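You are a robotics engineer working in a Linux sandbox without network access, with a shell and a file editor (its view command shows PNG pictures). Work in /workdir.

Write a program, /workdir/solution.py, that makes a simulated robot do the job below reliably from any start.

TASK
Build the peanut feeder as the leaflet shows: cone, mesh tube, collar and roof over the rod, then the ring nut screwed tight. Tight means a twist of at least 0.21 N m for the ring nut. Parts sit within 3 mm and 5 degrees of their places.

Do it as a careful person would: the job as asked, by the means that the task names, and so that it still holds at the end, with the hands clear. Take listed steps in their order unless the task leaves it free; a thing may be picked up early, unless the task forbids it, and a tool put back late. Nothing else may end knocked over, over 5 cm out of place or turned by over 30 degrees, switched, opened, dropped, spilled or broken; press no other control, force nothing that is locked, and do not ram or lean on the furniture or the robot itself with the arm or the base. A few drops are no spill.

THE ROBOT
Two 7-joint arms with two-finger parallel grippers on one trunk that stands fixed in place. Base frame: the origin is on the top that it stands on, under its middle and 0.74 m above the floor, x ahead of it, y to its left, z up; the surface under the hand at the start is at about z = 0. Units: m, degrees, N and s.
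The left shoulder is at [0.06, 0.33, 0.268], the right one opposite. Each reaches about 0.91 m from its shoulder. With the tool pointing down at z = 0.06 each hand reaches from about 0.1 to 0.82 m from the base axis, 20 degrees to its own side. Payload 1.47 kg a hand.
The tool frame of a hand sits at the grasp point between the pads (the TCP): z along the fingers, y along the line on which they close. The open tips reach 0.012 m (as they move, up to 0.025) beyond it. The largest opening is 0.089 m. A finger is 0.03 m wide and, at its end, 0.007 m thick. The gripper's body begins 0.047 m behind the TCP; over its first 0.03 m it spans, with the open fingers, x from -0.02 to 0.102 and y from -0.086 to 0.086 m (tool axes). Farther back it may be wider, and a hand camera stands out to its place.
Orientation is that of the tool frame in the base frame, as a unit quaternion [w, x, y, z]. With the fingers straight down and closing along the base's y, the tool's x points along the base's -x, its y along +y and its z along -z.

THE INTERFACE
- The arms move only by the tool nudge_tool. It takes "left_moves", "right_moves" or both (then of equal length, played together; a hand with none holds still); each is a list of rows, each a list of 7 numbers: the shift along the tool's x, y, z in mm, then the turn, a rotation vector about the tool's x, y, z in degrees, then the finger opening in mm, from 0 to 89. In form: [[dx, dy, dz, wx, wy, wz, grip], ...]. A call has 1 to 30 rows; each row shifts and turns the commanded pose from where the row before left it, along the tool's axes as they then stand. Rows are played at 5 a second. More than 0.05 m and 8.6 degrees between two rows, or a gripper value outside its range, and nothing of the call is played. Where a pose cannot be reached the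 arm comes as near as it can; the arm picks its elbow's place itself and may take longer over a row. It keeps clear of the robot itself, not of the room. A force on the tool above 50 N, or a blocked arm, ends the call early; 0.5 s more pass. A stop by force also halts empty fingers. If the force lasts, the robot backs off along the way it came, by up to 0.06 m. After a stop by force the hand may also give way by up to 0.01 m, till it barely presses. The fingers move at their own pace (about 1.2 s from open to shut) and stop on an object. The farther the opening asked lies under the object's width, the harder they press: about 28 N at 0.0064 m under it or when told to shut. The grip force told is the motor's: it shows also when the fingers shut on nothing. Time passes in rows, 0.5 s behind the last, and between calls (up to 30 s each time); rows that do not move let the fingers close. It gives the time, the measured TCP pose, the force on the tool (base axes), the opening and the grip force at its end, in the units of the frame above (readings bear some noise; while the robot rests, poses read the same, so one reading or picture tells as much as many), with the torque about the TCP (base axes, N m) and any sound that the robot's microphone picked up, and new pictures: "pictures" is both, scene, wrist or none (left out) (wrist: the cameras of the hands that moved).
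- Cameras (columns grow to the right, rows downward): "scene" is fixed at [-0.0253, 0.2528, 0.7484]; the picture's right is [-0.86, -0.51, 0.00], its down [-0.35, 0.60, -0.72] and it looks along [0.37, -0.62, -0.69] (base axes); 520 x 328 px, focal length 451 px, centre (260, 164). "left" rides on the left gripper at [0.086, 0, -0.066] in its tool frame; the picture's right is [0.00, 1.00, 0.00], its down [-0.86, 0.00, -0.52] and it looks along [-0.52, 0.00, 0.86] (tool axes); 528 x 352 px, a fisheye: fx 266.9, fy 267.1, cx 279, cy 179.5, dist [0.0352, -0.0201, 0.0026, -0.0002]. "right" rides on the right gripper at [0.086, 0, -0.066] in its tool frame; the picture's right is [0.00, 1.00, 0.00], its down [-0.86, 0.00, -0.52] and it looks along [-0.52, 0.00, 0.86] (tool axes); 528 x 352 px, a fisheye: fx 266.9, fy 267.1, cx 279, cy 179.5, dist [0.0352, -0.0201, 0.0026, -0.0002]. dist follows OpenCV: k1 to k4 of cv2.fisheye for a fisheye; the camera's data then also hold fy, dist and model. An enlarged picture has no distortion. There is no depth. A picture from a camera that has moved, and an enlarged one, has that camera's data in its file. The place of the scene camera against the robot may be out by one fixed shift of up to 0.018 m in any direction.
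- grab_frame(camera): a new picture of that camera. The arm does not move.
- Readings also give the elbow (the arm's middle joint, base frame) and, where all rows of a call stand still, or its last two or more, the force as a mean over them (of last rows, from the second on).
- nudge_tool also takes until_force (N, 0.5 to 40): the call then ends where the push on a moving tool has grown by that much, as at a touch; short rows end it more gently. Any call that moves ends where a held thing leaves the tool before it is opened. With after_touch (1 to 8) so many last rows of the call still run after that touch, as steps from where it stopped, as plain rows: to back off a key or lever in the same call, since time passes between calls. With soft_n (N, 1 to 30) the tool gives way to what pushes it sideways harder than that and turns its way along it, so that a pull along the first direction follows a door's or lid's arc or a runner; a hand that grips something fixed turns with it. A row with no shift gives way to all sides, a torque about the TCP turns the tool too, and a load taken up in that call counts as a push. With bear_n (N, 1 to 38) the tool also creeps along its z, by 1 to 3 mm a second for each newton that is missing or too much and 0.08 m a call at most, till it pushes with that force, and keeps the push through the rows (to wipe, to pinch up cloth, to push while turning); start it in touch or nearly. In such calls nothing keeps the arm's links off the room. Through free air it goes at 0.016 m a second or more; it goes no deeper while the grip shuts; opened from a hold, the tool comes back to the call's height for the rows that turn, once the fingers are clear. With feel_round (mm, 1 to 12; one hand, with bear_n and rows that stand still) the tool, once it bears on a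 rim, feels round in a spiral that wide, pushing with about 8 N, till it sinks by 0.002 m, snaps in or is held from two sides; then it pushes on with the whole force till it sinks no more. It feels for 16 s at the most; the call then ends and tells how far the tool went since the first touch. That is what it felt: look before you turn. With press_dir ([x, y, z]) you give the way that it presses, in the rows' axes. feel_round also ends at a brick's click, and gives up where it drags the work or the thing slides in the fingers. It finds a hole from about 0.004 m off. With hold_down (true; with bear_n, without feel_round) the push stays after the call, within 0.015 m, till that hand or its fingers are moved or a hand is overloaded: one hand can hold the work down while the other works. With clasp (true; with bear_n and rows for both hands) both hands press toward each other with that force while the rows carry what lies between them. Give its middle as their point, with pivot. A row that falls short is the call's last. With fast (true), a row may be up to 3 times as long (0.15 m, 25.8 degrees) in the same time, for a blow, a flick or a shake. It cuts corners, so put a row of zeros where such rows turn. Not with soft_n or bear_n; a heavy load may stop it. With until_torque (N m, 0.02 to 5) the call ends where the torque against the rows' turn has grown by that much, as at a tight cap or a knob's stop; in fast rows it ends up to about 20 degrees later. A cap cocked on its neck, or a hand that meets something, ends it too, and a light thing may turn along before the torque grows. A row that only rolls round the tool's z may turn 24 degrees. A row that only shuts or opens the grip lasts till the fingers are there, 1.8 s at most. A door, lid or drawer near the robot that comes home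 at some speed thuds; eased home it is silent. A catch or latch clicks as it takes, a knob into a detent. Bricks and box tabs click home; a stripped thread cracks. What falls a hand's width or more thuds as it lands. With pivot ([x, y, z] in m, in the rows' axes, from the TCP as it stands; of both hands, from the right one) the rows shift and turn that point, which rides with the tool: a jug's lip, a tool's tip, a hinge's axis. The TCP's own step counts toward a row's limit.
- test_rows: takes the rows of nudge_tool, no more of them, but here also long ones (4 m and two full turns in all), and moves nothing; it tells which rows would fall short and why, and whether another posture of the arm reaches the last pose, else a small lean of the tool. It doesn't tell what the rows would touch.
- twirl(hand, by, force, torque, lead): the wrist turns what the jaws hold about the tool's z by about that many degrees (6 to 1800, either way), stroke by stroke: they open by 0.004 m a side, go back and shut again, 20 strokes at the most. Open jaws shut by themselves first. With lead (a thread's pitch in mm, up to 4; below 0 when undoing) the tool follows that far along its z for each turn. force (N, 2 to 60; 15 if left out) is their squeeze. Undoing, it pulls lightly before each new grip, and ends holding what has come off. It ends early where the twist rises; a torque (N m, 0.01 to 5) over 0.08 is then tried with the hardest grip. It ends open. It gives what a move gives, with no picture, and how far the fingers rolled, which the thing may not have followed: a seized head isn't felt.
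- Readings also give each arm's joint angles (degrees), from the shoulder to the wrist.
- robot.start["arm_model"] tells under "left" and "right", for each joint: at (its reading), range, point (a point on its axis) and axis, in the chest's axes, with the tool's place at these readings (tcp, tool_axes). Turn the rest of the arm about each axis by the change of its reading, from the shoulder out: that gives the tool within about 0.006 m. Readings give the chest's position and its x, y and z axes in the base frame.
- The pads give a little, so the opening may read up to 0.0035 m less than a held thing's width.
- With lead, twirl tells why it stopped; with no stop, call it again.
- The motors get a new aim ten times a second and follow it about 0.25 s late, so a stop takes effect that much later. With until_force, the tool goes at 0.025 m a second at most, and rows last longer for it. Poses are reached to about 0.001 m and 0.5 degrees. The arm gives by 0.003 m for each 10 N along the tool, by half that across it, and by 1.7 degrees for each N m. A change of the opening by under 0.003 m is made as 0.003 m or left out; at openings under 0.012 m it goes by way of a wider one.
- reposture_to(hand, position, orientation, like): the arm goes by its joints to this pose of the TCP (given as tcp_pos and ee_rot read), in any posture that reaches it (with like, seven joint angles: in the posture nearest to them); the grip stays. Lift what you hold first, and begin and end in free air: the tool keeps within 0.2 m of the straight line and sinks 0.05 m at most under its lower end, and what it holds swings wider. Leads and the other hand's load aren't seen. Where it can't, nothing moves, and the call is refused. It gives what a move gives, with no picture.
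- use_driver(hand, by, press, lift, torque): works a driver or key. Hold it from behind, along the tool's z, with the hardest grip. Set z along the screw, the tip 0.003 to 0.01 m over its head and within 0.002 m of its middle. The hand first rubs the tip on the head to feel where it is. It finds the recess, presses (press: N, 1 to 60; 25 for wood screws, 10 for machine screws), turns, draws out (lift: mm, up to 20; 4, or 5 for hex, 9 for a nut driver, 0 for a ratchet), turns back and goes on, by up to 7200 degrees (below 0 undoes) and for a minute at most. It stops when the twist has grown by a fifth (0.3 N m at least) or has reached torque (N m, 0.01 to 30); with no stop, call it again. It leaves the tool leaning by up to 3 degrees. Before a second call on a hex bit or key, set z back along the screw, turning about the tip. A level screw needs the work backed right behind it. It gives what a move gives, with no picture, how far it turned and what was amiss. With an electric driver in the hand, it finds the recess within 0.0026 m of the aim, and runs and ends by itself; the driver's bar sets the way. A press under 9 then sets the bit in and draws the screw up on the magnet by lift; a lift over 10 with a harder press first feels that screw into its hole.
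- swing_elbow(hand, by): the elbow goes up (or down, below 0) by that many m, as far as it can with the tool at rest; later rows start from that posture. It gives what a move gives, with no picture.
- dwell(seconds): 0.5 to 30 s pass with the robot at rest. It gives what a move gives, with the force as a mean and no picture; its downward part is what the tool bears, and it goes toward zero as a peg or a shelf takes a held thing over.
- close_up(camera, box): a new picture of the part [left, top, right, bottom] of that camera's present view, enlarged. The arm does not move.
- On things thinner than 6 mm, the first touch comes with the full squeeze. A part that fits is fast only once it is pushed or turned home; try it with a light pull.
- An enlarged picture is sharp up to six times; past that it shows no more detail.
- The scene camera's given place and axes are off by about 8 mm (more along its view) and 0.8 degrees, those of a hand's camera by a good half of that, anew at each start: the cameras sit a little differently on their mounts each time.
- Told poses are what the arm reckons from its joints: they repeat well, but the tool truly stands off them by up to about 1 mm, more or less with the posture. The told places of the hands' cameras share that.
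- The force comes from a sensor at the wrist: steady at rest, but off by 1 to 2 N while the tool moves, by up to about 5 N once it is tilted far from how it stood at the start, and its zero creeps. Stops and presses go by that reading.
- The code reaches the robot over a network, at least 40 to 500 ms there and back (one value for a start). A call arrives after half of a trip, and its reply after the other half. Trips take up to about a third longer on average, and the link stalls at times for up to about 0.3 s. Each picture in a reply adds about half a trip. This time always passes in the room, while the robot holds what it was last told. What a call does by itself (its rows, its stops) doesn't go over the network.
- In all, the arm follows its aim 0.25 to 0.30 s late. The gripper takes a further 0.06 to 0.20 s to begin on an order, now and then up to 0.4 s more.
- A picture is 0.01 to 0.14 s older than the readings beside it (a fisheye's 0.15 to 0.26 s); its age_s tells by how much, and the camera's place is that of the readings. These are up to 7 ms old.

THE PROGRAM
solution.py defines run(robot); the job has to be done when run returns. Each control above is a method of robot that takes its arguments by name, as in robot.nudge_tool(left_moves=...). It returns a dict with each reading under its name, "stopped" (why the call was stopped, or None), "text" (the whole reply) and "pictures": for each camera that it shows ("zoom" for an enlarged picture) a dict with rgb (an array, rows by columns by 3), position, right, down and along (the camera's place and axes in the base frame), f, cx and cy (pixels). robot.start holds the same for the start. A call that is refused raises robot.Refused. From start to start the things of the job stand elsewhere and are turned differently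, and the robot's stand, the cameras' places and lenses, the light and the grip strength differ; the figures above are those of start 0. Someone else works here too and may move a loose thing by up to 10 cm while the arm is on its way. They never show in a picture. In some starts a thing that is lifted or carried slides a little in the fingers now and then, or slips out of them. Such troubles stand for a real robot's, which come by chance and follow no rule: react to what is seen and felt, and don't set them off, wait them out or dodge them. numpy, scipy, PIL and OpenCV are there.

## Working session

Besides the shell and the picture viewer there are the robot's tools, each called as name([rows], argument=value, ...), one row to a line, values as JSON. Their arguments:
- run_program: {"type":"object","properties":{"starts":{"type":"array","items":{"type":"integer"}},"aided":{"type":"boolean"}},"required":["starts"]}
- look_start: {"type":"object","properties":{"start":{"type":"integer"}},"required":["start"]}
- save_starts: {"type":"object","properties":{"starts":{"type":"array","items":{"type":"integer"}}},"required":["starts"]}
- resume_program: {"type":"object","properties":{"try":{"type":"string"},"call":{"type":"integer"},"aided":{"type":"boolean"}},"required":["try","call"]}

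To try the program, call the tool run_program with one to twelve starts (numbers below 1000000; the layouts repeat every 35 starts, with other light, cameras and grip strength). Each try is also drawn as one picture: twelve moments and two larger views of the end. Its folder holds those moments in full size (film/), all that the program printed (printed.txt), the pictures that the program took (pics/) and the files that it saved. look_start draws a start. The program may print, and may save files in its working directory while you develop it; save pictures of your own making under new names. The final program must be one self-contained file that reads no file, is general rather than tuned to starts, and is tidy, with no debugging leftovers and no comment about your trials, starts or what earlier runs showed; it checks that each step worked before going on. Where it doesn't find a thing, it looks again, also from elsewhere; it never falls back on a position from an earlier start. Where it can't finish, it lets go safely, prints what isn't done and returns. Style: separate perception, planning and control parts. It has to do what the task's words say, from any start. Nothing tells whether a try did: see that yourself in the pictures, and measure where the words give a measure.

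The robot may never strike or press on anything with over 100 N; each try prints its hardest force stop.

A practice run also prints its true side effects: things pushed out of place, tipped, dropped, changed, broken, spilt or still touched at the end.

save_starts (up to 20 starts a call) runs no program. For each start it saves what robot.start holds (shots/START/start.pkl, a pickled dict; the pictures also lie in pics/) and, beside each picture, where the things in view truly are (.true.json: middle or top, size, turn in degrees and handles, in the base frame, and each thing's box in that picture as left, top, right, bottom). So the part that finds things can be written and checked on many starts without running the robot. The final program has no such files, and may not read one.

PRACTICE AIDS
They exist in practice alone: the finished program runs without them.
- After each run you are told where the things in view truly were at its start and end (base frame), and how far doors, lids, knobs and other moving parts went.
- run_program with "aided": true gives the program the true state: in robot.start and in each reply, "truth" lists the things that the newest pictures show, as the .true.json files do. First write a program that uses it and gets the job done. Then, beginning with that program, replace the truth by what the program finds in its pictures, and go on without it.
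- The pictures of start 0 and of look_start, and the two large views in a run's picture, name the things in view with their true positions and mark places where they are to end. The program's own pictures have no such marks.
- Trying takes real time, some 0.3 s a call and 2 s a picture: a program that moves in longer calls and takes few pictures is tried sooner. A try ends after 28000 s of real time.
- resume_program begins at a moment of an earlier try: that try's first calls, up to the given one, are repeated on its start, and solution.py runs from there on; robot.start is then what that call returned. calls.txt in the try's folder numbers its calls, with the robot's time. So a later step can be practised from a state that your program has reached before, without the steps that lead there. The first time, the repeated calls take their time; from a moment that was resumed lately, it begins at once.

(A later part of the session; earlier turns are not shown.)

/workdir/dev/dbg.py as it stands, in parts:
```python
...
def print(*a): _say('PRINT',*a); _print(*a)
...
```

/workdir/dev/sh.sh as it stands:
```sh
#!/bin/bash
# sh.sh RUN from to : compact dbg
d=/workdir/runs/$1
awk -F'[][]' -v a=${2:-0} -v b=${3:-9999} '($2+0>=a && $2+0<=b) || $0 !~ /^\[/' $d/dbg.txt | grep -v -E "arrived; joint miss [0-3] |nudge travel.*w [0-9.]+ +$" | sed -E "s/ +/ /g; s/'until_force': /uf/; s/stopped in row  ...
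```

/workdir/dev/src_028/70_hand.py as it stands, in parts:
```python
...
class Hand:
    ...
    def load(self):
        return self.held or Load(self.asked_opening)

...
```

```bash
cd /workdir && grep -v "fit <lambda>" runs/028_start22/dbg.txt | sed -n '/\[17[0-9]\]/,$p' | grep -vE "^\[[0-9]+\] +nudge (rise|travel)" | cut -c1-230 | head -130
```

```text
[170] NOWAY from [  0.196  -0.369   0.304 -37.921   0.146   0.071] [-24. -71.   3. 150.   3. 100.  16.] min cost 320.4 [  0.145  -0.336   0.196 -70.297 -15.      0.   ]
[170] route to [253.0, -326.0, 193.0, -60.0, 0.0, -35.0] cost 5.1 min 5.1 total 6.8  cpu 59
[171] arrived; joint miss 0 [-39. -36.  47. 146.   6.  90.  54.]
[172]    nudge go<drag<fetch 6 {'until_force': 8} t 379.4 p [172.6, -372.3, 60.9] F [0.1, -0.2, -0.5] Tz 0.01 w 0.0  
[173]    nudge lower<drag<fetch 25 {'until_force': 3} t 384.0 p [172.4, -372.2, 36.0] F [0.4, 0.1, 0.5] Tz 0.03 w 0.0 stopped in row 20 (right hand): the force on the tool changed by as much as was asked; the commanded pose now li
[174]    nudge drag<fetch<put_on 1  t 385.0 p [173.2, -372.2, 35.5] F [1.2, 0.1, 1.9] Tz 0.06 w 0.0  
[175]    nudge drag<fetch<put_on 9 {'until_force': 10} t 388.6 p [241.4, -364.1, 34.5] F [0.3, -0.1, -0.7] Tz 0.0 w 0.0  
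[176] route to [190.0, -369.0, 304.0, -39.0, 0.0, 0.0] cost 1.5 min 1.3 total 1.6  cpu 60
[177] arrived; joint miss 1 [-20. -72.   2. 151.   1. 101.  19.]
[179] route to [253.0, -326.0, 193.0, -60.0, 0.0, -35.0] cost 5.1 min 5.1 total 6.9  cpu 65
[180] arrived; joint miss 0 [-34. -33.  43. 146.   4.  90.  57.]
[181]    nudge go<drag<fetch 6 {'until_force': 8} t 410.5 p [172.2, -373.3, 60.3] F [0.3, 0.2, -0.4] Tz 0.03 w 0.0  
[182]    nudge lower<drag<fetch 25 {'until_force': 3} t 414.9 p [171.5, -373.2, 37.1] F [0.0, -0.1, -0.3] Tz 0.02 w 0.0 stopped in row 18 (right hand): the force on the tool changed by as much as was asked; the commanded pose now 
[183]    nudge drag<fetch<put_on 1  t 415.8 p [172.4, -372.9, 36.4] F [0.7, 0.0, 1.0] Tz 0.01 w 0.0  
[184]    nudge drag<fetch<put_on 9 {'until_force': 10} t 419.4 p [240.5, -366.1, 35.8] F [-0.2, 0.0, -0.1] Tz 0.03 w 0.0  
[185] route to [190.0, -369.0, 304.0, -39.0, 0.0, 0.0] cost 1.5 min 1.3 total 1.6  cpu 66
[186] arrived; joint miss 1 [-20. -72.   2. 151.   2. 101.  20.]
[188] NOWAY from [  0.19   -0.368   0.305 -38.9    -0.261  -0.394] [-20. -72.   2. 151.   2. 101.  20.] min cost 320.4 [   0.161   -0.394    0.195 -255.875   -8.       0.   ]
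[188] route to [250.0, -326.0, 193.0, -60.0, 0.0, -35.0] cost 5.3 min 5.3 total 7.1  cpu 74
[189] arrived; joint miss 1 [-33. -33.  43. 147.   4.  90.  57.]
[190]    nudge go<drag<fetch 6 {'until_force': 8} t 443.3 p [168.5, -371.4, 61.2] F [0.0, 0.3, -0.2] Tz 0.04 w 0.0  
[191]    nudge lower<drag<fetch 25 {'until_force': 3} t 448.0 p [171.6, -372.3, 34.7] F [0.0, -0.3, -0.1] Tz 0.0 w 0.0 stopped in row 20 (right hand): the force on the tool changed by as much as was asked; the commanded pose now l
[192]    nudge drag<fetch<put_on 1  t 449.0 p [170.8, -372.3, 34.1] F [0.3, -0.1, 1.7] Tz 0.02 w 0.0  
[193]    nudge drag<fetch<put_on 9 {'until_force': 10} t 452.5 p [240.3, -364.8, 33.6] F [-0.1, -0.2, -0.6] Tz 0.01 w 0.0  
[194] route to [187.0, -369.0, 304.0, -39.0, 0.0, 0.0] cost 1.5 min 1.4 total 1.7  cpu 74
[195] arrived; joint miss 1 [-19. -72.   1. 151.   1. 102.  21.]
[197] NOWAY from [  0.186  -0.368   0.304 -39.261   0.069  -0.146] [-19. -72.   1. 151.   1. 102.  21.] min cost 320.7 [  0.146  -0.334   0.196 -81.217 -15.      0.   ]
[197] route to [246.0, -325.0, 193.0, -60.0, 0.0, -35.0] cost 5.7 min 5.7 total 7.8  cpu 81
[198] arrived; joint miss 0 [-32. -34.  42. 147.   4.  91.  57.]
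[199]    nudge go<drag<fetch 6 {'until_force': 8} t 475.8 p [165.0, -372.1, 59.9] F [0.2, -0.3, 0.2] Tz -0.01 w 0.0  
[200]    nudge lower<drag<fetch 24 {'until_force': 3} t 480.2 p [167.0, -371.3, 35.2] F [0.2, -0.2, 0.5] Tz -0.01 w 0.0 stopped in row 19 (right hand): the force on the tool changed by as much as was asked; the commanded pose now 
[201]    nudge drag<fetch<put_on 1  t 481.2 p [167.9, -371.3, 34.9] F [1.1, -0.2, 2.3] Tz 0.02 w 0.0  
[202]    nudge drag<fetch<put_on 9 {'until_force': 10} t 484.9 p [236.5, -364.9, 34.0] F [0.0, -0.3, -0.6] Tz -0.01 w 0.0  
[203] PRINT Trying again to put on the ring nut: no grip on the ring nut reaches the rod.
[203] route to [183.0, -368.0, 304.0, -39.0, 0.0, 0.0] cost 1.6 min 1.4 total 1.8  cpu 81
[204] arrived; joint miss 1 [-19. -73.   1. 151.   1. 102.  21.]
[206] NOWAY from [  0.182  -0.368   0.304 -39.408   0.362  -0.008] [-19. -73.   1. 151.   1. 102.  21.] min cost 320.3 [  0.156  -0.394   0.195 -81.263   8.      0.   ]
[206] route to [246.0, -325.0, 193.0, -60.0, 0.0, -35.0] cost 5.6 min 5.6 total 7.7  cpu 89
[207] arrived; joint miss 0 [-33. -35.  42. 148.   5.  90.  57.]
[208]    nudge go<drag<fetch 6 {'until_force': 8} t 508.9 p [164.5, -372.1, 61.8] F [0.5, 0.1, 0.0] Tz 0.02 w 0.0  
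[209]    nudge lower<drag<fetch 26 {'until_force': 3} t 513.4 p [165.8, -371.8, 35.9] F [0.4, 0.0, -0.4] Tz 0.01 w 0.0 stopped in row 19 (right hand): the force on the tool changed by as much as was asked; the commanded pose now l
[210]    nudge drag<fetch<put_on 1  t 514.4 p [165.8, -371.6, 34.6] F [0.0, 0.0, -0.4] Tz 0.03 w 0.0  
[211]    nudge drag<fetch<put_on 9 {'until_force': 10} t 518.0 p [235.0, -364.5, 35.2] F [0.0, 0.2, -0.5] Tz 0.04 w 0.0  
[212] route to [183.0, -368.0, 304.0, -39.0, 0.0, 0.0] cost 1.6 min 1.4 total 1.8  cpu 89
[213] arrived; joint miss 1 [-20. -73.   1. 151.   1. 102.  20.]
[215] NOWAY from [  0.183  -0.367   0.304 -39.878   0.03   -0.255] [-20. -73.   1. 151.   1. 102.  20.] min cost 320.2 [  0.147  -0.332   0.196 -85.951 -15.      0.   ]
[215] route to [318.0, -377.0, 190.0, 90.0, 0.0, 50.0] cost 9.2 min 9.2 total 15.4 JOINTS [[-20, -73, 1, 151, 1, 102, 20], [-3, -37, 26, 113, -3, 105, -87], [68, 75, -98, 118, 30, 119, -153]] cpu 98
[216]    repos go_by_joints<travel<drag 0  t 534.7 p [203.5, -358.5, 337.6] F [0.1, 0.2, -0.1] Tz 0.0 w 0.0  
[217]    repos go_by_joints<travel<drag 0  t 536.1 p [228.6, -338.8, 366.9] F [0.7, 0.1, -0.4] Tz -0.02 w 0.0  
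[218]    repos go_by_joints<travel<drag 0  t 537.6 p [255.0, -310.2, 391.7] F [0.0, -0.7, -0.4] Tz -0.01 w 0.0  
[219]    repos go_by_joints<travel<drag 0  t 539.0 p [279.1, -271.8, 411.7] F [0.7, -0.1, -0.3] Tz -0.05 w 0.0  
[220]    repos go_by_joints<travel<drag 0  t 540.4 p [298.8, -225.7, 427.4] F [0.5, 0.1, 0.1] Tz -0.04 w 0.0  
[221]    repos go_by_joints<travel<drag 0  t 541.9 p [330.3, -254.5, 347.3] F [-0.1, 0.3, 0.0] Tz 0.04 w 0.0  
[222]    repos go_by_joints<travel<drag 0  t 543.3 p [334.4, -273.6, 257.5] F [-0.2, 0.1, -0.9] Tz 0.06 w 0.0  
[223]    repos go_by_joints<travel<drag 0  t 544.7 p [318.0, -298.3, 184.5] F [-0.4, 0.2, -0.6] Tz 0.09 w 0.0  
[224]    repos go_by_joints<travel<drag 0  t 546.0 p [300.7, -335.0, 145.5] F [-0.4, 0.0, -0.6] Tz 0.06 w 0.0  
[225]    repos go_by_joints<travel<drag 0  t 547.5 p [298.9, -369.5, 148.8] F [-0.5, 0.2, -0.6] Tz 0.09 w 0.0  
[226]    repos go_by_joints<travel<drag 0  t 548.9 p [318.5, -376.7, 190.3] F [-0.6, -0.1, -0.7] Tz 0.04 w 0.0  
[226] arrived; joint miss 6 [  69.   68.  -96.  119.   28.  116. -148.]
[227]    nudge go<drag<fetch 7 {'until_force': 8} t 557.3 p [180.3, -377.2, 57.3] F [-0.2, 0.0, -0.4] Tz 0.05 w 0.0  
[228]    nudge lower<drag<fetch 26 {'until_force': 3} t 563.5 p [181.0, -377.2, 20.3] F [-0.6, -0.2, 0.0] Tz 0.05 w 0.0 stopped in row 26 (right hand): the force on the tool changed by as much as was asked; the commanded pose now 
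[229]    nudge drag<fetch<put_on 1  t 564.5 p [181.0, -377.2, 20.3] F [-0.5, 0.4, 3.6] Tz 0.06 w 0.0  
[230]    nudge drag<fetch<put_on 9 {'until_force': 10} t 565.8 p [183.3, -376.7, 20.4] F [-0.3, -0.6, 0.2] Tz 0.02 w 0.0 stopped in row 2 (right hand): the force on the tool changed by as much as was asked; the commanded pose now 
[231] route to [178.0, -370.0, 304.0, -20.0, 0.0, 0.0] cost 1.4 min 1.4 total 6.4 JOINTS [[87, 72, -106, 142, 23, 111, -153], [-12, -24, 13, 110, -6, 104, -83], [-19, -74, 0, 151, 0, 103, 1]] cpu 99
[232]    repos go_by_joints<travel<view 0  t 571.0 p [201.0, -380.3, 158.6] F [-0.3, -0.1, -0.4] Tz 0.07 w 0.0  
[233]    repos go_by_joints<travel<view 0  t 572.4 p [216.7, -367.2, 140.3] F [-0.5, -0.3, -0.7] Tz 0.04 w 0.0  
[234]    repos go_by_joints<travel<view 0  t 573.8 p [257.5, -350.1, 149.6] F [-0.3, 0.0, -0.6] Tz 0.08 w 0.0  
[235]    repos go_by_joints<travel<view 0  t 575.1 p [310.5, -343.1, 199.1] F [-0.4, -0.1, -0.7] Tz 0.05 w 0.0  
[236]    repos go_by_joints<travel<view 0  t 576.5 p [350.9, -349.8, 290.7] F [-0.2, -0.3, -0.3] Tz 0.0 w 0.0  
[237]    repos go_by_joints<travel<view 0  t 577.8 p [356.1, -347.9, 405.4] F [0.5, -0.1, 0.1] Tz -0.02 w 0.0  
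[238]    repos go_by_joints<travel<view 0  t 579.4 p [299.5, -364.1, 396.4] F [0.3, -0.2, 0.0] Tz -0.01 w 0.0  
[239]    repos go_by_joints<travel<view 0  t 580.8 p [249.0, -372.9, 375.6] F [0.5, 0.0, -0.3] Tz -0.01 w 0.0  
[240]    repos go_by_joints<travel<view 0  t 582.2 p [206.9, -374.1, 344.4] F [0.3, 0.1, -0.3] Tz 0.0 w 0.0  
[241]    repos go_by_joints<travel<view 0  t 583.6 p [177.8, -370.0, 304.3] F [0.3, -0.1, -0.2] Tz -0.01 w 0.0  
[241] arrived; joint miss 0 [-19. -74.  -0. 151.   0. 103.   1.]
[243] route to [242.0, -326.0, 193.0, -60.0, 0.0, -35.0] cost 5.6 min 5.6 total 7.8  cpu 105
[244] arrived; joint miss 1 [-41. -40.  49. 148.   9.  92.  51.]
[245]    nudge go<drag<fetch 6 {'until_force': 8} t 601.3 p [162.7, -371.6, 61.4] F [0.0, 0.3, 0.3] Tz 0.05 w 0.0  
[246]    nudge lower<drag<fetch 25 {'until_force': 3} t 606.1 p [163.3, -371.5, 34.6] F [0.0, 0.2, 0.2] Tz 0.05 w 0.0 stopped in row 20 (right hand): the force on the tool changed by as much as was asked; the commanded pose now li
[247]    nudge drag<fetch<put_on 1  t 607.1 p [163.0, -371.4, 34.6] F [0.7, -0.4, 3.1] Tz 0.02 w 0.0  
[248]    nudge drag<fetch<put_on 9 {'until_force': 10} t 610.6 p [232.1, -365.2, 33.6] F [0.0, -0.1, -0.1] Tz 0.01 w 0.0  
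[249] route to [180.0, -368.0, 304.0, -40.0, 0.0, 0.0] cost 1.7 min 1.4 total 1.9  cpu 106
[250] arrived; joint miss 1 [-19. -74.   0. 151.   0. 103.  21.]
[252] route to [242.0, -326.0, 193.0, -60.0, 0.0, -35.0] cost 5.5 min 5.5 total 7.5  cpu 112
[253] arrived; joint miss 0 [-32. -35.  42. 148.   5.  91.  57.]
[254]    nudge go<drag<fetch 6 {'until_force': 8} t 633.8 p [162.4, -372.2, 61.0] F [0.2, 0.2, 0.0] Tz 0.03 w 0.0  
[255]    nudge lower<drag<fetch 25 {'until_force': 3} t 638.3 p [162.0, -372.5, 35.7] F [0.3, 0.0, 0.0] Tz 0.0 w 0.0 stopped in row 19 (right hand): the force on the tool changed by as much as was asked; the commanded pose now lie
[256]    nudge drag<fetch<put_on 1  t 639.3 p [162.2, -372.4, 34.9] F [0.8, 0.4, 0.6] Tz 0.03 w 0.0  
[257]    nudge drag<fetch<put_on 9 {'until_force': 10} t 642.9 p [231.9, -365.9, 34.7] F [0.0, -0.3, -0.2] Tz 0.0 w 0.0  
[258] route to [180.0, -368.0, 304.0, -40.0, 0.0, 0.0] cost 1.7 min 1.4 total 1.9  cpu 112
[259] arrived; joint miss 1 [-16. -74.  -1. 151.  -1. 103.  24.]
[261] route to [242.0, -325.0, 193.0, -60.0, 0.0, -35.0] cost 5.6 min 5.6 total 7.8  cpu 118
[262] arrived; joint miss 1 [-28. -33.  38. 148.   3.  91.  60.]
[263]    nudge go<drag<fetch 6 {'until_force': 8} t 664.7 p [161.3, -371.7, 59.3] F [0.1, 0.2, 0.1] Tz 0.03 w 0.0  
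[264]    nudge lower<drag<fetch 24 {'until_force': 3} t 669.4 p [161.7, -372.2, 34.7] F [0.1, -0.5, 0.3] Tz -0.01 w 0.0 stopped in row 19 (right hand): the force on the tool changed by as much as was asked; the commanded pose now 
[265]    nudge drag<fetch<put_on 1  t 670.3 p [161.8, -372.3, 34.6] F [-0.2, -0.6, 3.6] Tz -0.01 w 0.0  
[266]    nudge drag<fetch<put_on 9 {'until_force': 10} t 673.9 p [230.9, -365.1, 34.1] F [-0.3, -0.4, -0.1] Tz 0.01 w 0.0  
[267] PRINT Trying again to put on the ring nut: no grip on the ring nut reaches the rod.
[267] route to [179.0, -368.0, 304.0, -40.0, 0.0, 0.0] cost 1.7 min 1.5 total 2.0  cpu 118
[268] arrived; joint miss 1 [-15. -74.  -1. 151.  -1. 103.  24.]
[270] NOWAY from [  0.179  -0.368   0.304 -39.878   0.03   -0.255] [-15. -74.  -1. 151.  -1. 103.  24.] min cost 320.2 [  0.146  -0.331   0.196 -88.896 -15.      0.   ]
[270] NOWAY from [  0.179  -0.368   0.304 -39.878   0.03   -0.255] [-15. -74.  -1. 151.  -1. 103.  24.] min cost 306.0 [  0.239  -0.324   0.193 -60.      0.    -35.   ]
[270] PRINT Trying again to put on the ring nut: no room for the arm.
[270] NOWAY from [  0.179  -0.368   0.304 -39.878   0.03   -0.255] [-15. -74.  -1. 151.  -1. 103.  24.] min cost 306.0 [  0.239  -0.324   0.193 -60.      0.    -35.   ]
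[270] PRINT Trying again to put on the ring nut: no room for the arm.
[270] NOWAY from [  0.179  -0.368   0.304 -39.878   0.03   -0.255] [-15. -74.  -1. 151.  -1. 103.  24.] min cost 320.2 [  0.146  -0.331   0.196 -88.896 -15.      0.   ]
[270] NOWAY from [  0.179  -0.368   0.304 -39.878   0.03   -0.255] [-15. -74.  -1. 151.  -1. 103.  24.] min cost 306.0 [  0.239  -0.324   0.193 -60.      0.    -35.   ]
[270] PRINT Trying again to put on the ring nut: no room for the arm.
[270] NOWAY from [  0.179  -0.368   0.304 -39.878   0.03   -0.255] [-15. -74.  -1. 151.  -1. 103.  24.] min cost 320.2 [  0.146  -0.331   0.196 -88.896 -15.      0.   ]
[270] NOWAY from [  0.179  -0.368   0.304 -39.878   0.03   -0.255] [-15. -74.  -1. 151.  -1. 103.  24.] min cost 306.0 [  0.239  -0.324   0.193 -60.      0.    -35.   ]
[270] PRINT Trying again to put on the ring nut: no room for the arm.
[270] NOWAY from [  0.179  -0.368   0.304 -39.878   0.03   -0.255] [-15. -74.  -1. 151.  -1. 103.  24.] min cost 320.2 [  0.146  -0.331   0.196 -88.896 -15.      0.   ]
[270] NOWAY from [  0.179  -0.368   0.304 -39.878   0.03   -0.255] [-15. -74.  -1. 151.  -1. 103.  24.] min cost 306.0 [  0.239  -0.324   0.193 -60.      0.    -35.   ]
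[270] PRINT Trying again to put on the ring nut: no room for the arm.
[270] NOWAY from [  0.179  -0.368   0.304 -39.878   0.03   -0.255] [-15. -74.  -1. 151.  -1. 103.  24.] min cost 306.0 [  0.239  -0.324   0.193 -60.      0.    -35.   ]
[270] PRINT Trying again to put on the ring nut: no room for the arm.
[270] NOWAY from [  0.179  -0.368   0.304 -39.878   0.03   -0.255] [-15. -74.  -1. 151.  -1. 103.  24.] min cost 320.2 [  0.146  -0.331   0.196 -88.896 -15.      0.   ]
[270] NOWAY from [  0.179  -0.368   0.304 -39.878   0.03   -0.255] [-15. -74.  -1. 151.  -1. 103.  24.] min cost 306.0 [  0.239  -0.324   0.193 -60.      0.    -35.   ]
[270] PRINT Trying again to put on the ring nut: no room for the arm.
[270] NOWAY from [  0.179  -0.368   0.304 -39.878   0.03   -0.255] [-15. -74.  -1. 151.  -1. 103.  24.] min cost 320.2 [  0.146  -0.331   0.196 -88.896 -15.      0.   ]
[270] NOWAY from [  0.179  -0.368   0.304 -39.878   0.03   -0.255] [-15. -74.  -1. 151.  -1. 103.  24.] min cost 306.0 [  0.239  -0.324   0.193 -60.      0.    -35.   ]
[270] PRINT Trying again to put on the ring nut: no room for the arm.
[270] NOWAY from [  0.179  -0.368   0.304 -39.878   0.03   -0.255] [-15. -74.  -1. 151.  -1. 103.  24.] min cost 320.2 [  0.146  -0.331   0.196 -88.896 -15.      0.   ]
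[270] NOWAY from [  0.179  -0.368   0.304 -39.878   0.03   -0.255] [-15. -74.  -1. 151.  -1. 103.  24.] min cost 306.0 [  0.239  -0.324   0.193 -60.      0.    -35.   ]
[270] PRINT Trying again to put on the ring nut: no room for the arm.
[270] NOWAY from [  0.179  -0.368   0.304 -39.878   0.03   -0.255] [-15. -74.  -1. 151.  -1. 103.  24.] min cost 306.0 [  0.239  -0.324   0.193 -60.      0.    -35.   ]
[270] PRINT Trying again to put on the ring nut: no room for the arm.
[270] PRINT Stopped: could not put on the ring nut. Not done: put on the ring nut, tighten the nut.
[271]    nudge leave<run<run 2  t 711.4 p [179.2, -368.0, 354.3] F [0.4, 0.2, -0.3] Tz 0.01 w 0.0  
[271] cpu 152
```

```bash
cd /workdir && python3 - <<'E'
import pickle
L=pickle.load(open('runs/028_start29/log.pkl','rb'))
for i in (172,174):
    print(i,L[i][1]); print(L[i][2]['text'][:1500]); print()
L=pickle.load(open('runs/028_start22/log.pkl','rb'))
for i in (173,175,228,230):
    print(i,L[i][2]['text'][:900]); print([t for t in L[i][2].get('truth',[]) if t['name']=='ring nut']); print()
E
bash dev/sh.sh 028_start29 100 170 200 | grep -v "fit <lambda>" | head -60
```

```text
172 {'right_moves': [[0.7900549483806363, 0.028429491858845274, 25.744566253958595, -0.002849429485376454, 0.03825924858273235, -0.014301569822818893, 43.0], [0.7728568817041981, 0.02734421073635751, 25.745089457923317, -0.002839882812796078, 0.0382575284250701, -0.014303469820496116, 43.0], [0.755659512465312, 0.02625892622361986, 25.745601096730013, -0.002830334699763082, 0.03825580826721139, -0.014305363273018571, 43.0], [0.7384628484922162, 0.025173638660724862, 25.74610117224055, -0.002820785150819, 0.03825408810920781, -0.014307250179142939, 43.0], [0.7212668976103731, 0.024088348387803216, 25.746589686321876, -0.0028112341706450794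, 0.038252367951056694, -0.014309130537762624, 43.0], [0.7040716676423031, 0.023003055744964807, 25.747066640846334, -0.002801681763806651, 0.03825064779283596, -0.014311004347640157, 43.0], [0.6868771664080842, 0.02191776107244095, 25.747532037691506, -0.002792127934911185, 0.038248927634562814, -0.014312871607618606, 43.0]], 'until_force': 10}
time: 421.3
left_tcp_pos: [0.3502, 0.33, 0.3602]
left_ee_rot: [-0.001, -0.171, 0.985, 0.0]
left_contact_force: [0.4, -0.4, 0.0]
left_ft_torque: [0.08, 0.07, 0.01]
left_grip_width: 0.0888
left_finger_force: 0.0
left_joint angles: [18.7, -37.1, -12.4, 126.8, -7.4, 89.7, -151.6]
left_elbow: [-0.0649, 0.384, 0.5331]
right_tcp_pos: [0.1796, -0.2662, 0.0643]
right_ee_rot: [0.331, 0.466, 0.798, -0.191]
right_contact_force: [0.5, -0.1, 0.0]
right_ft_torque: [0.04, 0.03, -0.01]
right_grip_width: 0.0428
right_finger_force: 0.0
right_joint angles: [113.5, -27.5, -41.5, 173.5, -44.8, 76.9, -7.7]
right_elbow: [0.1321, -0.4079, 0.546]
right joints allow a turn about the tool's z of: [190.0, -70.0]
chest position: [0.0001, -0.0001, 0.2677]
chest axes: [[1.0, 0.0, 0.0], [0.0, 1.0, 0.0], [0.0, 0.0, 1.0]]

174 {'right_moves': [[-0.44979474236245265, 0.5853226042552145, 20.83715687209059, 0.03611967621625329, -0.06574848060593749, -0.2602495130774527, 43.0]]}
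time: 423.4
left_tcp_pos: [0.3502, 0.33, 0.3602]
left_ee_rot: [-0.001, -0.171, 0.985, 0.0]
left_contact_force: [0.2, -0.4, -0.1]
left_ft_torque: [0.07, 0.06, 0.0]
left_grip_width: 0.0888
left_finger_force: 0.0
left_joint angles: [18.7, -37.0, -12.4, 126.8, -7.4, 89.7, -151.6]
left_elbow: [-0.0649, 0.384, 0.5331]
right_tcp_pos: [0.1796, -0.2662, 0.0643]
right_ee_rot: [0.331, 0.466, 0.798, -0.191]
right_contact_force: [0.5, -0.3, 0.1]
right_ft_torque: [0.06, 0.04, -0.01]
right_grip_width: 0.0428
right_finger_force: 0.1
right_joint angles: [113.5, -27.6, -41.5, 173.5, -44.8, 76.9, -7.6]
right_elbow: [0.132, -0.409, 0.5462]
right hand out of reach, approached as far as the arm can: row 1 (row 1: the arm would meet the robot's body; short by 0.021 m and 0.0 degrees)
right joints allow a turn about the tool's z of: [190.0, -70.0]
chest position: [0.0001, -0.0001, 0.2677]
chest axes: [[1.0, 0.0, 0.0], [0.0, 1.0, 0.0], [0.0, 0.0, 1.0]]

173 time: 384.0
left_tcp_pos: [0.3497, 0.3301, 0.3593]
left_ee_rot: [0.001, -0.172, 0.985, -0.001]
left_contact_force: [0.2, -0.2, 0.1]
left_ft_torque: [0.03, 0.04, 0.0]
left_grip_width: 0.0889
left_finger_force: 0.1
left_joint angles: [7.5, -36.5, -5.0, 127.4, -2.9, 88.8, -156.8]
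left_elbow: [-0.0701, 0.352, 0.535]
right_tcp_pos: [0.1724, -0.3722, 0.036]
right_ee_rot: [0.26, 0.824, -0.48, -0.151]
right_contact_force: [0.4, 0.1, 0.5]
right_ft_torque: [0.02, 0.04, 0.03]
right_grip_width: 0.0
right_finger_force: 22.3
right_joint angles: [-33.1, -21.7, 44.1, 173.4, 0.9, 55.0, 64.2]
right_elbow: [0.019, -0.2592, 0.5538]
right joints allow a turn about the tool's z of: [10.0, -200.0]
chest position: [-0.0001, -0.0001, 0.268]
chest axes: [[1.0, 0.0, 0.0], [0.0, 1.0, 0.0], [0.0, 0.0, 1.0]]
stopped in row 20 (right hand): the force on the tool changed by as much as was asked; the commanded pose now 
[{'name': 'ring nut', 'centre': [0.158, -0.381, 0.007], 'size': [0.032, 0.018, 0.04], 'yaw': -164.0, 'tilt': 98, 'foot_top_z': [-0.009, 0.023]}]

175 time: 388.6
left_tcp_pos: [0.3497, 0.3301, 0.3593]
left_ee_rot: [0.002, -0.172, 0.985, -0.001]
left_contact_force: [0.1, -0.3, 0.1]
left_ft_torque: [0.03, 0.03, 0.0]
left_grip_width: 0.0889
left_finger_force: 0.1
left_joint angles: [7.5, -36.5, -5.1, 127.4, -2.9, 88.8, -156.8]
left_elbow: [-0.0701, 0.352, 0.535]
right_tcp_pos: [0.2414, -0.3641, 0.0345]
right_ee_rot: [0.26, 0.824, -0.48, -0.151]
right_contact_force: [0.3, -0.1, -0.7]
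right_ft_torque: [0.02, 0.09, 0.0]
right_grip_width: 0.0
right_finger_force: 22.7
right_joint angles: [-42.2, -4.2, 47.5, 159.7, -13.4, 56.1, 75.6]
right_elbow: [0.0961, -0.3111, 0.5629]
right joints allow a turn about the tool's z of: [100.0, -250.0]
chest position: [-0.0001, -0.0001, 0.268]
chest axes: [[1.0, 0.0, 0.0], [0.0, 1.0, 0.0], [0.0, 0.0, 1.0]]
[{'name': 'ring nut', 'centre': [0.159, -0.381, 0.008], 'size': [0.032, 0.018, 0.04], 'yaw': -164.0, 'tilt': 96, 'foot_top_z': [-0.009, 0.024]}]

228 time: 563.5
left_tcp_pos: [0.3497, 0.3301, 0.3593]
left_ee_rot: [0.001, -0.172, 0.985, -0.001]
left_contact_force: [0.2, -0.1, 0.0]
left_ft_torque: [0.01, 0.04, 0.0]
left_grip_width: 0.0889
left_finger_force: 0.0
left_joint angles: [7.6, -36.5, -5.1, 127.4, -3.0, 88.8, -156.7]
left_elbow: [-0.0701, 0.352, 0.535]
right_tcp_pos: [0.181, -0.3772, 0.0203]
right_ee_rot: [-0.3, 0.638, 0.643, -0.298]
right_contact_force: [-0.6, -0.2, 0.0]
right_ft_torque: [0.03, 0.0, 0.05]
right_grip_width: 0.0
right_finger_force: 22.9
right_joint angles: [83.3, 75.0, -75.8, 150.1, 50.0, 94.4, -149.7]
right_elbow: [0.1439, -0.052, 0.3309]
right joints allow a turn about the tool's z of: [340.0, -70.0]
chest position: [-0.0001, -0.0001, 0.268]
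chest axes: [[1.0, 0.0, 0.0], [0.0, 1.0, 0.0], [0.0, 0.0, 1.0]]
stopped in row 26 (right hand): the force on the tool changed by as much as was asked; the commanded pose n
[{'name': 'ring nut', 'centre': [0.149, -0.38, 0.008], 'size': [0.032, 0.018, 0.04], 'yaw': -176.0, 'tilt': 96, 'foot_top_z': [-0.009, 0.024]}]

230 time: 565.8
left_tcp_pos: [0.3497, 0.3301, 0.3593]
left_ee_rot: [0.001, -0.172, 0.985, -0.001]
left_contact_force: [0.2, 0.1, -0.1]
left_ft_torque: [-0.02, 0.05, 0.0]
left_grip_width: 0.0889
left_finger_force: 0.0
left_joint angles: [7.6, -36.5, -5.1, 127.4, -3.0, 88.8, -156.7]
left_elbow: [-0.0701, 0.352, 0.535]
right_tcp_pos: [0.1833, -0.3767, 0.0204]
right_ee_rot: [-0.302, 0.638, 0.641, -0.3]
right_contact_force: [-0.3, -0.6, 0.2]
right_ft_torque: [0.07, 0.04, 0.02]
right_grip_width: 0.0
right_finger_force: 22.9
right_joint angles: [82.7, 74.7, -75.7, 149.5, 49.6, 94.3, -149.2]
right_elbow: [0.147, -0.0531, 0.3332]
right joints allow a turn about the tool's z of: [340.0, -70.0]
chest position: [-0.0001, -0.0001, 0.268]
chest axes: [[1.0, 0.0, 0.0], [0.0, 1.0, 0.0], [0.0, 0.0, 1.0]]
stopped in row 2 (right hand): the force on the tool changed by as much as was asked; the commanded pose
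[{'name': 'ring nut', 'centre': [0.149, -0.38, 0.008], 'size': [0.032, 0.018, 0.04], 'yaw': -176.0, 'tilt': 96, 'foot_top_z': [-0.009, 0.024]}]

[100] rise<travel<view 3 t 229.5 p [430.8,-102.1,196.7] F [0.8,-0.3,-0.1] Tz 0.0 w 34.0 
[100] route to [479.0,-101.0,309.0,180.0,-5.0,0.0] cost 0.0 min 0.0 total 0.0 cpu 35
[102] fit measure_on_feeder dish [432.7,-101.9,-0.2] match 0.86 err [-0.5,0.1,-0.2] tilt 0.1/0
[102] fit measure_on_feeder collar [432.2,-101.4,106.0] match 0.92 err [-0.8,0.5,-0.0] tilt 0.2/0
[102] route to [349.0,-289.0,195.0,60.0,10.0,0.0] cost 0.4 min 0.4 total 0.6 cpu 37
[105] go<pick<fetch 4 {uf10} t 247.0 p [339.8,-304.2,95.4] F [0.4,0.0,0.0] Tz -0.01 w 44.0 
[107] go<pick<fetch 1 t 248.9 p [337.9,-306.5,75.9] F [0.5,-0.2,-0.1] Tz -0.02 w 44.0 
[108] go<reach_in<pick 7 {uf8} t 251.2 p [336.3,-312.5,46.1] F [0.4,-0.2,0.0] Tz -0.01 w 44.0 
[109] reach_in<pick<fetch 1 t 252.4 p [335.0,-311.3,46.1] F [0.6,-0.1,0.2] Tz -0.01 w 44.0 
[110] set_fingers<pick<fetch 1 t 254.3 p [335.2,-311.4,46.1] F [0.7,0.1,0.2] Tz -0.01 w 23.6 
[111] rise<pick<fetch 11 t 257.4 p [349.9,-286.8,232.3] F [0.6,0.1,-0.5] Tz -0.03 w 23.6 
[111] route to [413.0,-100.0,312.0,180.0,10.0,0.0] cost 0.0 min 0.0 total 0.3 cpu 38
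[114] route to [431.0,-102.0,232.0,180.0,10.0,0.0] cost 0.0 min 0.0 total 0.0 cpu 39
[116] go<thread<put_on 1 t 268.4 p [430.9,-101.9,235.1] F [0.7,-0.2,-0.8] Tz -0.01 w 23.6 
[117] fit measure_over_rod roof [433.1,-101.7,188.8] match 0.79 err [-0.0,0.2,-0.2] tilt 0.5/0
[117] fit measure_over_rod dish [432.8,-102.3,-0.3] match 0.73 err [-0.2,-0.3,-0.3] tilt 0.0/0
[118] go<lower_to_seat<thread 1 t 270.8 p [430.5,-102.6,209.7] F [0.3,-0.4,-0.3] Tz 0.01 w 23.6 
[119] lower_to_seat<thread<put_on 1 t 272.0 p [431.6,-102.4,210.0] F [0.6,-0.3,-0.4] Tz 0.01 w 23.6 
[120] lower<lower_to_seat<thread 13 {uf7} t 275.5 p [429.8,-102.0,191.4] F [0.6,-0.3,-0.6] Tz 0.01 w 23.6 
[121] lower<lower_to_seat<thread 5 {uf7} t 277.5 p [431.2,-102.3,167.6] F [-1.1,-0.5,0.0] Tz 0.01 w 23.6 
[122] lower<lower_to_seat<thread 9 {uf7} t 280.3 p [431.3,-102.0,160.2] F [-1.1,-0.4,0.7] Tz 0.0 w 23.6 STOP9 the force on the tool changed by as much as was asked; the commanded pose now lies on the 
[123] set_fingers<release<thread 1 t 281.9 p [431.2,-102.0,160.2] F [0.6,-0.1,0.2] Tz -0.01 w 39.6 
[124] rise<travel<view 2 t 283.3 p [432.0,-102.3,196.3] F [0.5,-0.1,0.1] Tz 0.0 w 39.6 
[124] route to [479.0,-100.0,312.0,180.0,-5.0,0.0] cost 0.0 min 0.0 total 0.0 cpu 40
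[126] fit measure_on_feeder dish [432.8,-102.0,-0.1] match 0.93 err [-0.3,-0.1,-0.1] tilt 0.1/0
[126] fit measure_on_feeder roof [433.2,-102.0,113.8] match 0.93 err [-0.8,0.0,-0.2] tilt 0.1/0
[126] route to [120.0,-158.0,196.0,120.0,45.0,0.0] cost 8.9 min 8.9 total 14.2 JOINTS [[43,4,-16,98,4,83,-154],[75,-12,-19,125,-2,95,-98],[139,-27,-41,146,-25,102,-6]] cpu 44
[127] repos go_by_joints<travel<hover_over 0 t 292.1 p [391.0,-79.0,285.8] F [0.4,0.0,0.4] Tz -0.01 w 39.6 
[128] repos go_by_joints<travel<hover_over 0 t 293.6 p [305.5,-79.7,263.0] F [0.2,-0.2,0.0] Tz 0.0 w 39.6 
[129] repos go_by_joints<travel<hover_over 0 t 295.1 p [227.6,-100.2,242.9] F [0.3,0.0,0.0] Tz 0.0 w 39.6 
[130] repos go_by_joints<travel<hover_over 0 t 296.6 p [196.1,-109.3,236.1] F [0.3,-0.3,0.2] Tz 0.0 w 39.6 
[131] repos go_by_joints<travel<hover_over 0 t 298.1 p [169.5,-121.6,227.1] F [0.4,-0.1,0.1] Tz -0.02 w 39.6 
[132] repos go_by_joints<travel<hover_over 0 t 299.6 p [148.5,-135.0,218.0] F [0.4,0.0,0.1] Tz -0.01 w 39.6 
[133] repos go_by_joints<travel<hover_over 0 t 301.1 p [131.4,-147.1,207.3] F [0.3,-0.4,-0.2] Tz 0.0 w 39.6 
[134] repos go_by_joints<travel<hover_over 0 t 302.5 p [119.9,-158.3,195.0] F [0.4,-0.3,-0.2] Tz 0.01 w 39.6 
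[134] arrived; joint miss 5 [134. -25. -36. 146. -24. 101. -8.]
[136] go<pick<fetch 7 {uf10} t 311.3 p [180.8,-266.1,64.1] F [0.4,-0.1,0.2] Tz 0.0 w 42.8 
[138] go<pick<fetch 1 t 313.1 p [180.8,-266.0,64.2] F [0.1,-0.1,0.2] Tz 0.02 w 42.8 
[138] PRINT Trying again to put on the ring nut: the hand did not get through (fell short).
[139] rise<hover_over<pick 9 t 318.7 p [144.9,-203.3,195.8] F [0.4,-0.2,-0.1] Tz 0.0 w 42.8 
[139] route to [119.0,-159.0,196.0,120.0,45.0,0.0] cost 8.9 min 8.9 total 11.6 cpu 48
[142] go<pick<fetch 7 {uf10} t 329.6 p [180.7,-267.3,63.0] F [0.3,0.1,-0.1] Tz 0.0 w 42.8 
[144] go<pick<fetch 1 t 331.4 p [180.6,-267.0,63.1] F [0.2,-0.1,0.1] Tz 0.02 w 42.8 
[144] PRINT Trying again to put on the ring nut: the hand did not get through (fell short).
[145] rise<hover_over<pick 9 t 337.0 p [144.3,-202.5,196.7] F [0.4,-0.1,0.0] Tz -0.02 w 42.8 
[145] route to [119.0,-159.0,196.0,120.0,45.0,0.0] cost 8.9 min 8.9 total 11.6 cpu 51
[148] go<pick<fetch 7 {uf10} t 347.7 p [180.4,-267.0,63.7] F [0.3,0.0,0.4] Tz 0.0 w 42.8 
[150] go<pick<fetch 1 t 349.6 p [180.3,-266.9,63.8] F [0.2,0.0,0.3] Tz 0.01 w 42.8 
[150] PRINT Trying again to put on the ring nut: the hand did not get through (fell short).
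[151] rise<hover_over<pick 9 t 355.5 p [144.3,-203.3,195.6] F [0.3,-0.2,-0.2] Tz 0.01 w 42.8 
[151] route to [119.0,-159.0,196.0,120.0,45.0,0.0] cost 8.9 min 8.9 total 11.6 cpu 54
[154] go<pick<fetch 7 {uf10} t 366.3 p [181.1,-266.9,64.7] F [0.7,0.0,0.4] Tz -0.02 w 42.8 
[156] go<pick<fetch 1 t 368.1 p [182.3,-267.6,63.8] F [0.6,0.1,0.1] Tz -0.02 w 42.8 
[156] PRINT Trying again to put on the ring nut: the hand did not get through (fell short).
[157] rise<hover_over<pick 9 t 373.7 p [144.4,-203.8,195.7] F [0.5,-0.1,-0.4] Tz -0.02 w 42.8 
[157] route to [119.0,-159.0,196.0,120.0,45.0,0.0] cost 8.8 min 8.8 total 11.6 cpu 58
[160] go<pick<fetch 7 {uf10} t 384.5 p [180.3,-267.9,64.9] F [0.5,-0.2,-0.1] Tz -0.01 w 42.8 
[162] go<pick<fetch 1 t 386.3 p [180.3,-267.6,65.0] F [0.5,-0.3,-0.1] Tz 0.0 w 42.8 
[162] PRINT Trying again to put on the ring nut: the hand did not get through (fell short).
[163] rise<hover_over<pick 9 t 392.2 p [143.7,-204.1,195.0] F [0.5,-0.4,-0.4] Tz 0.0 w 42.8 
```

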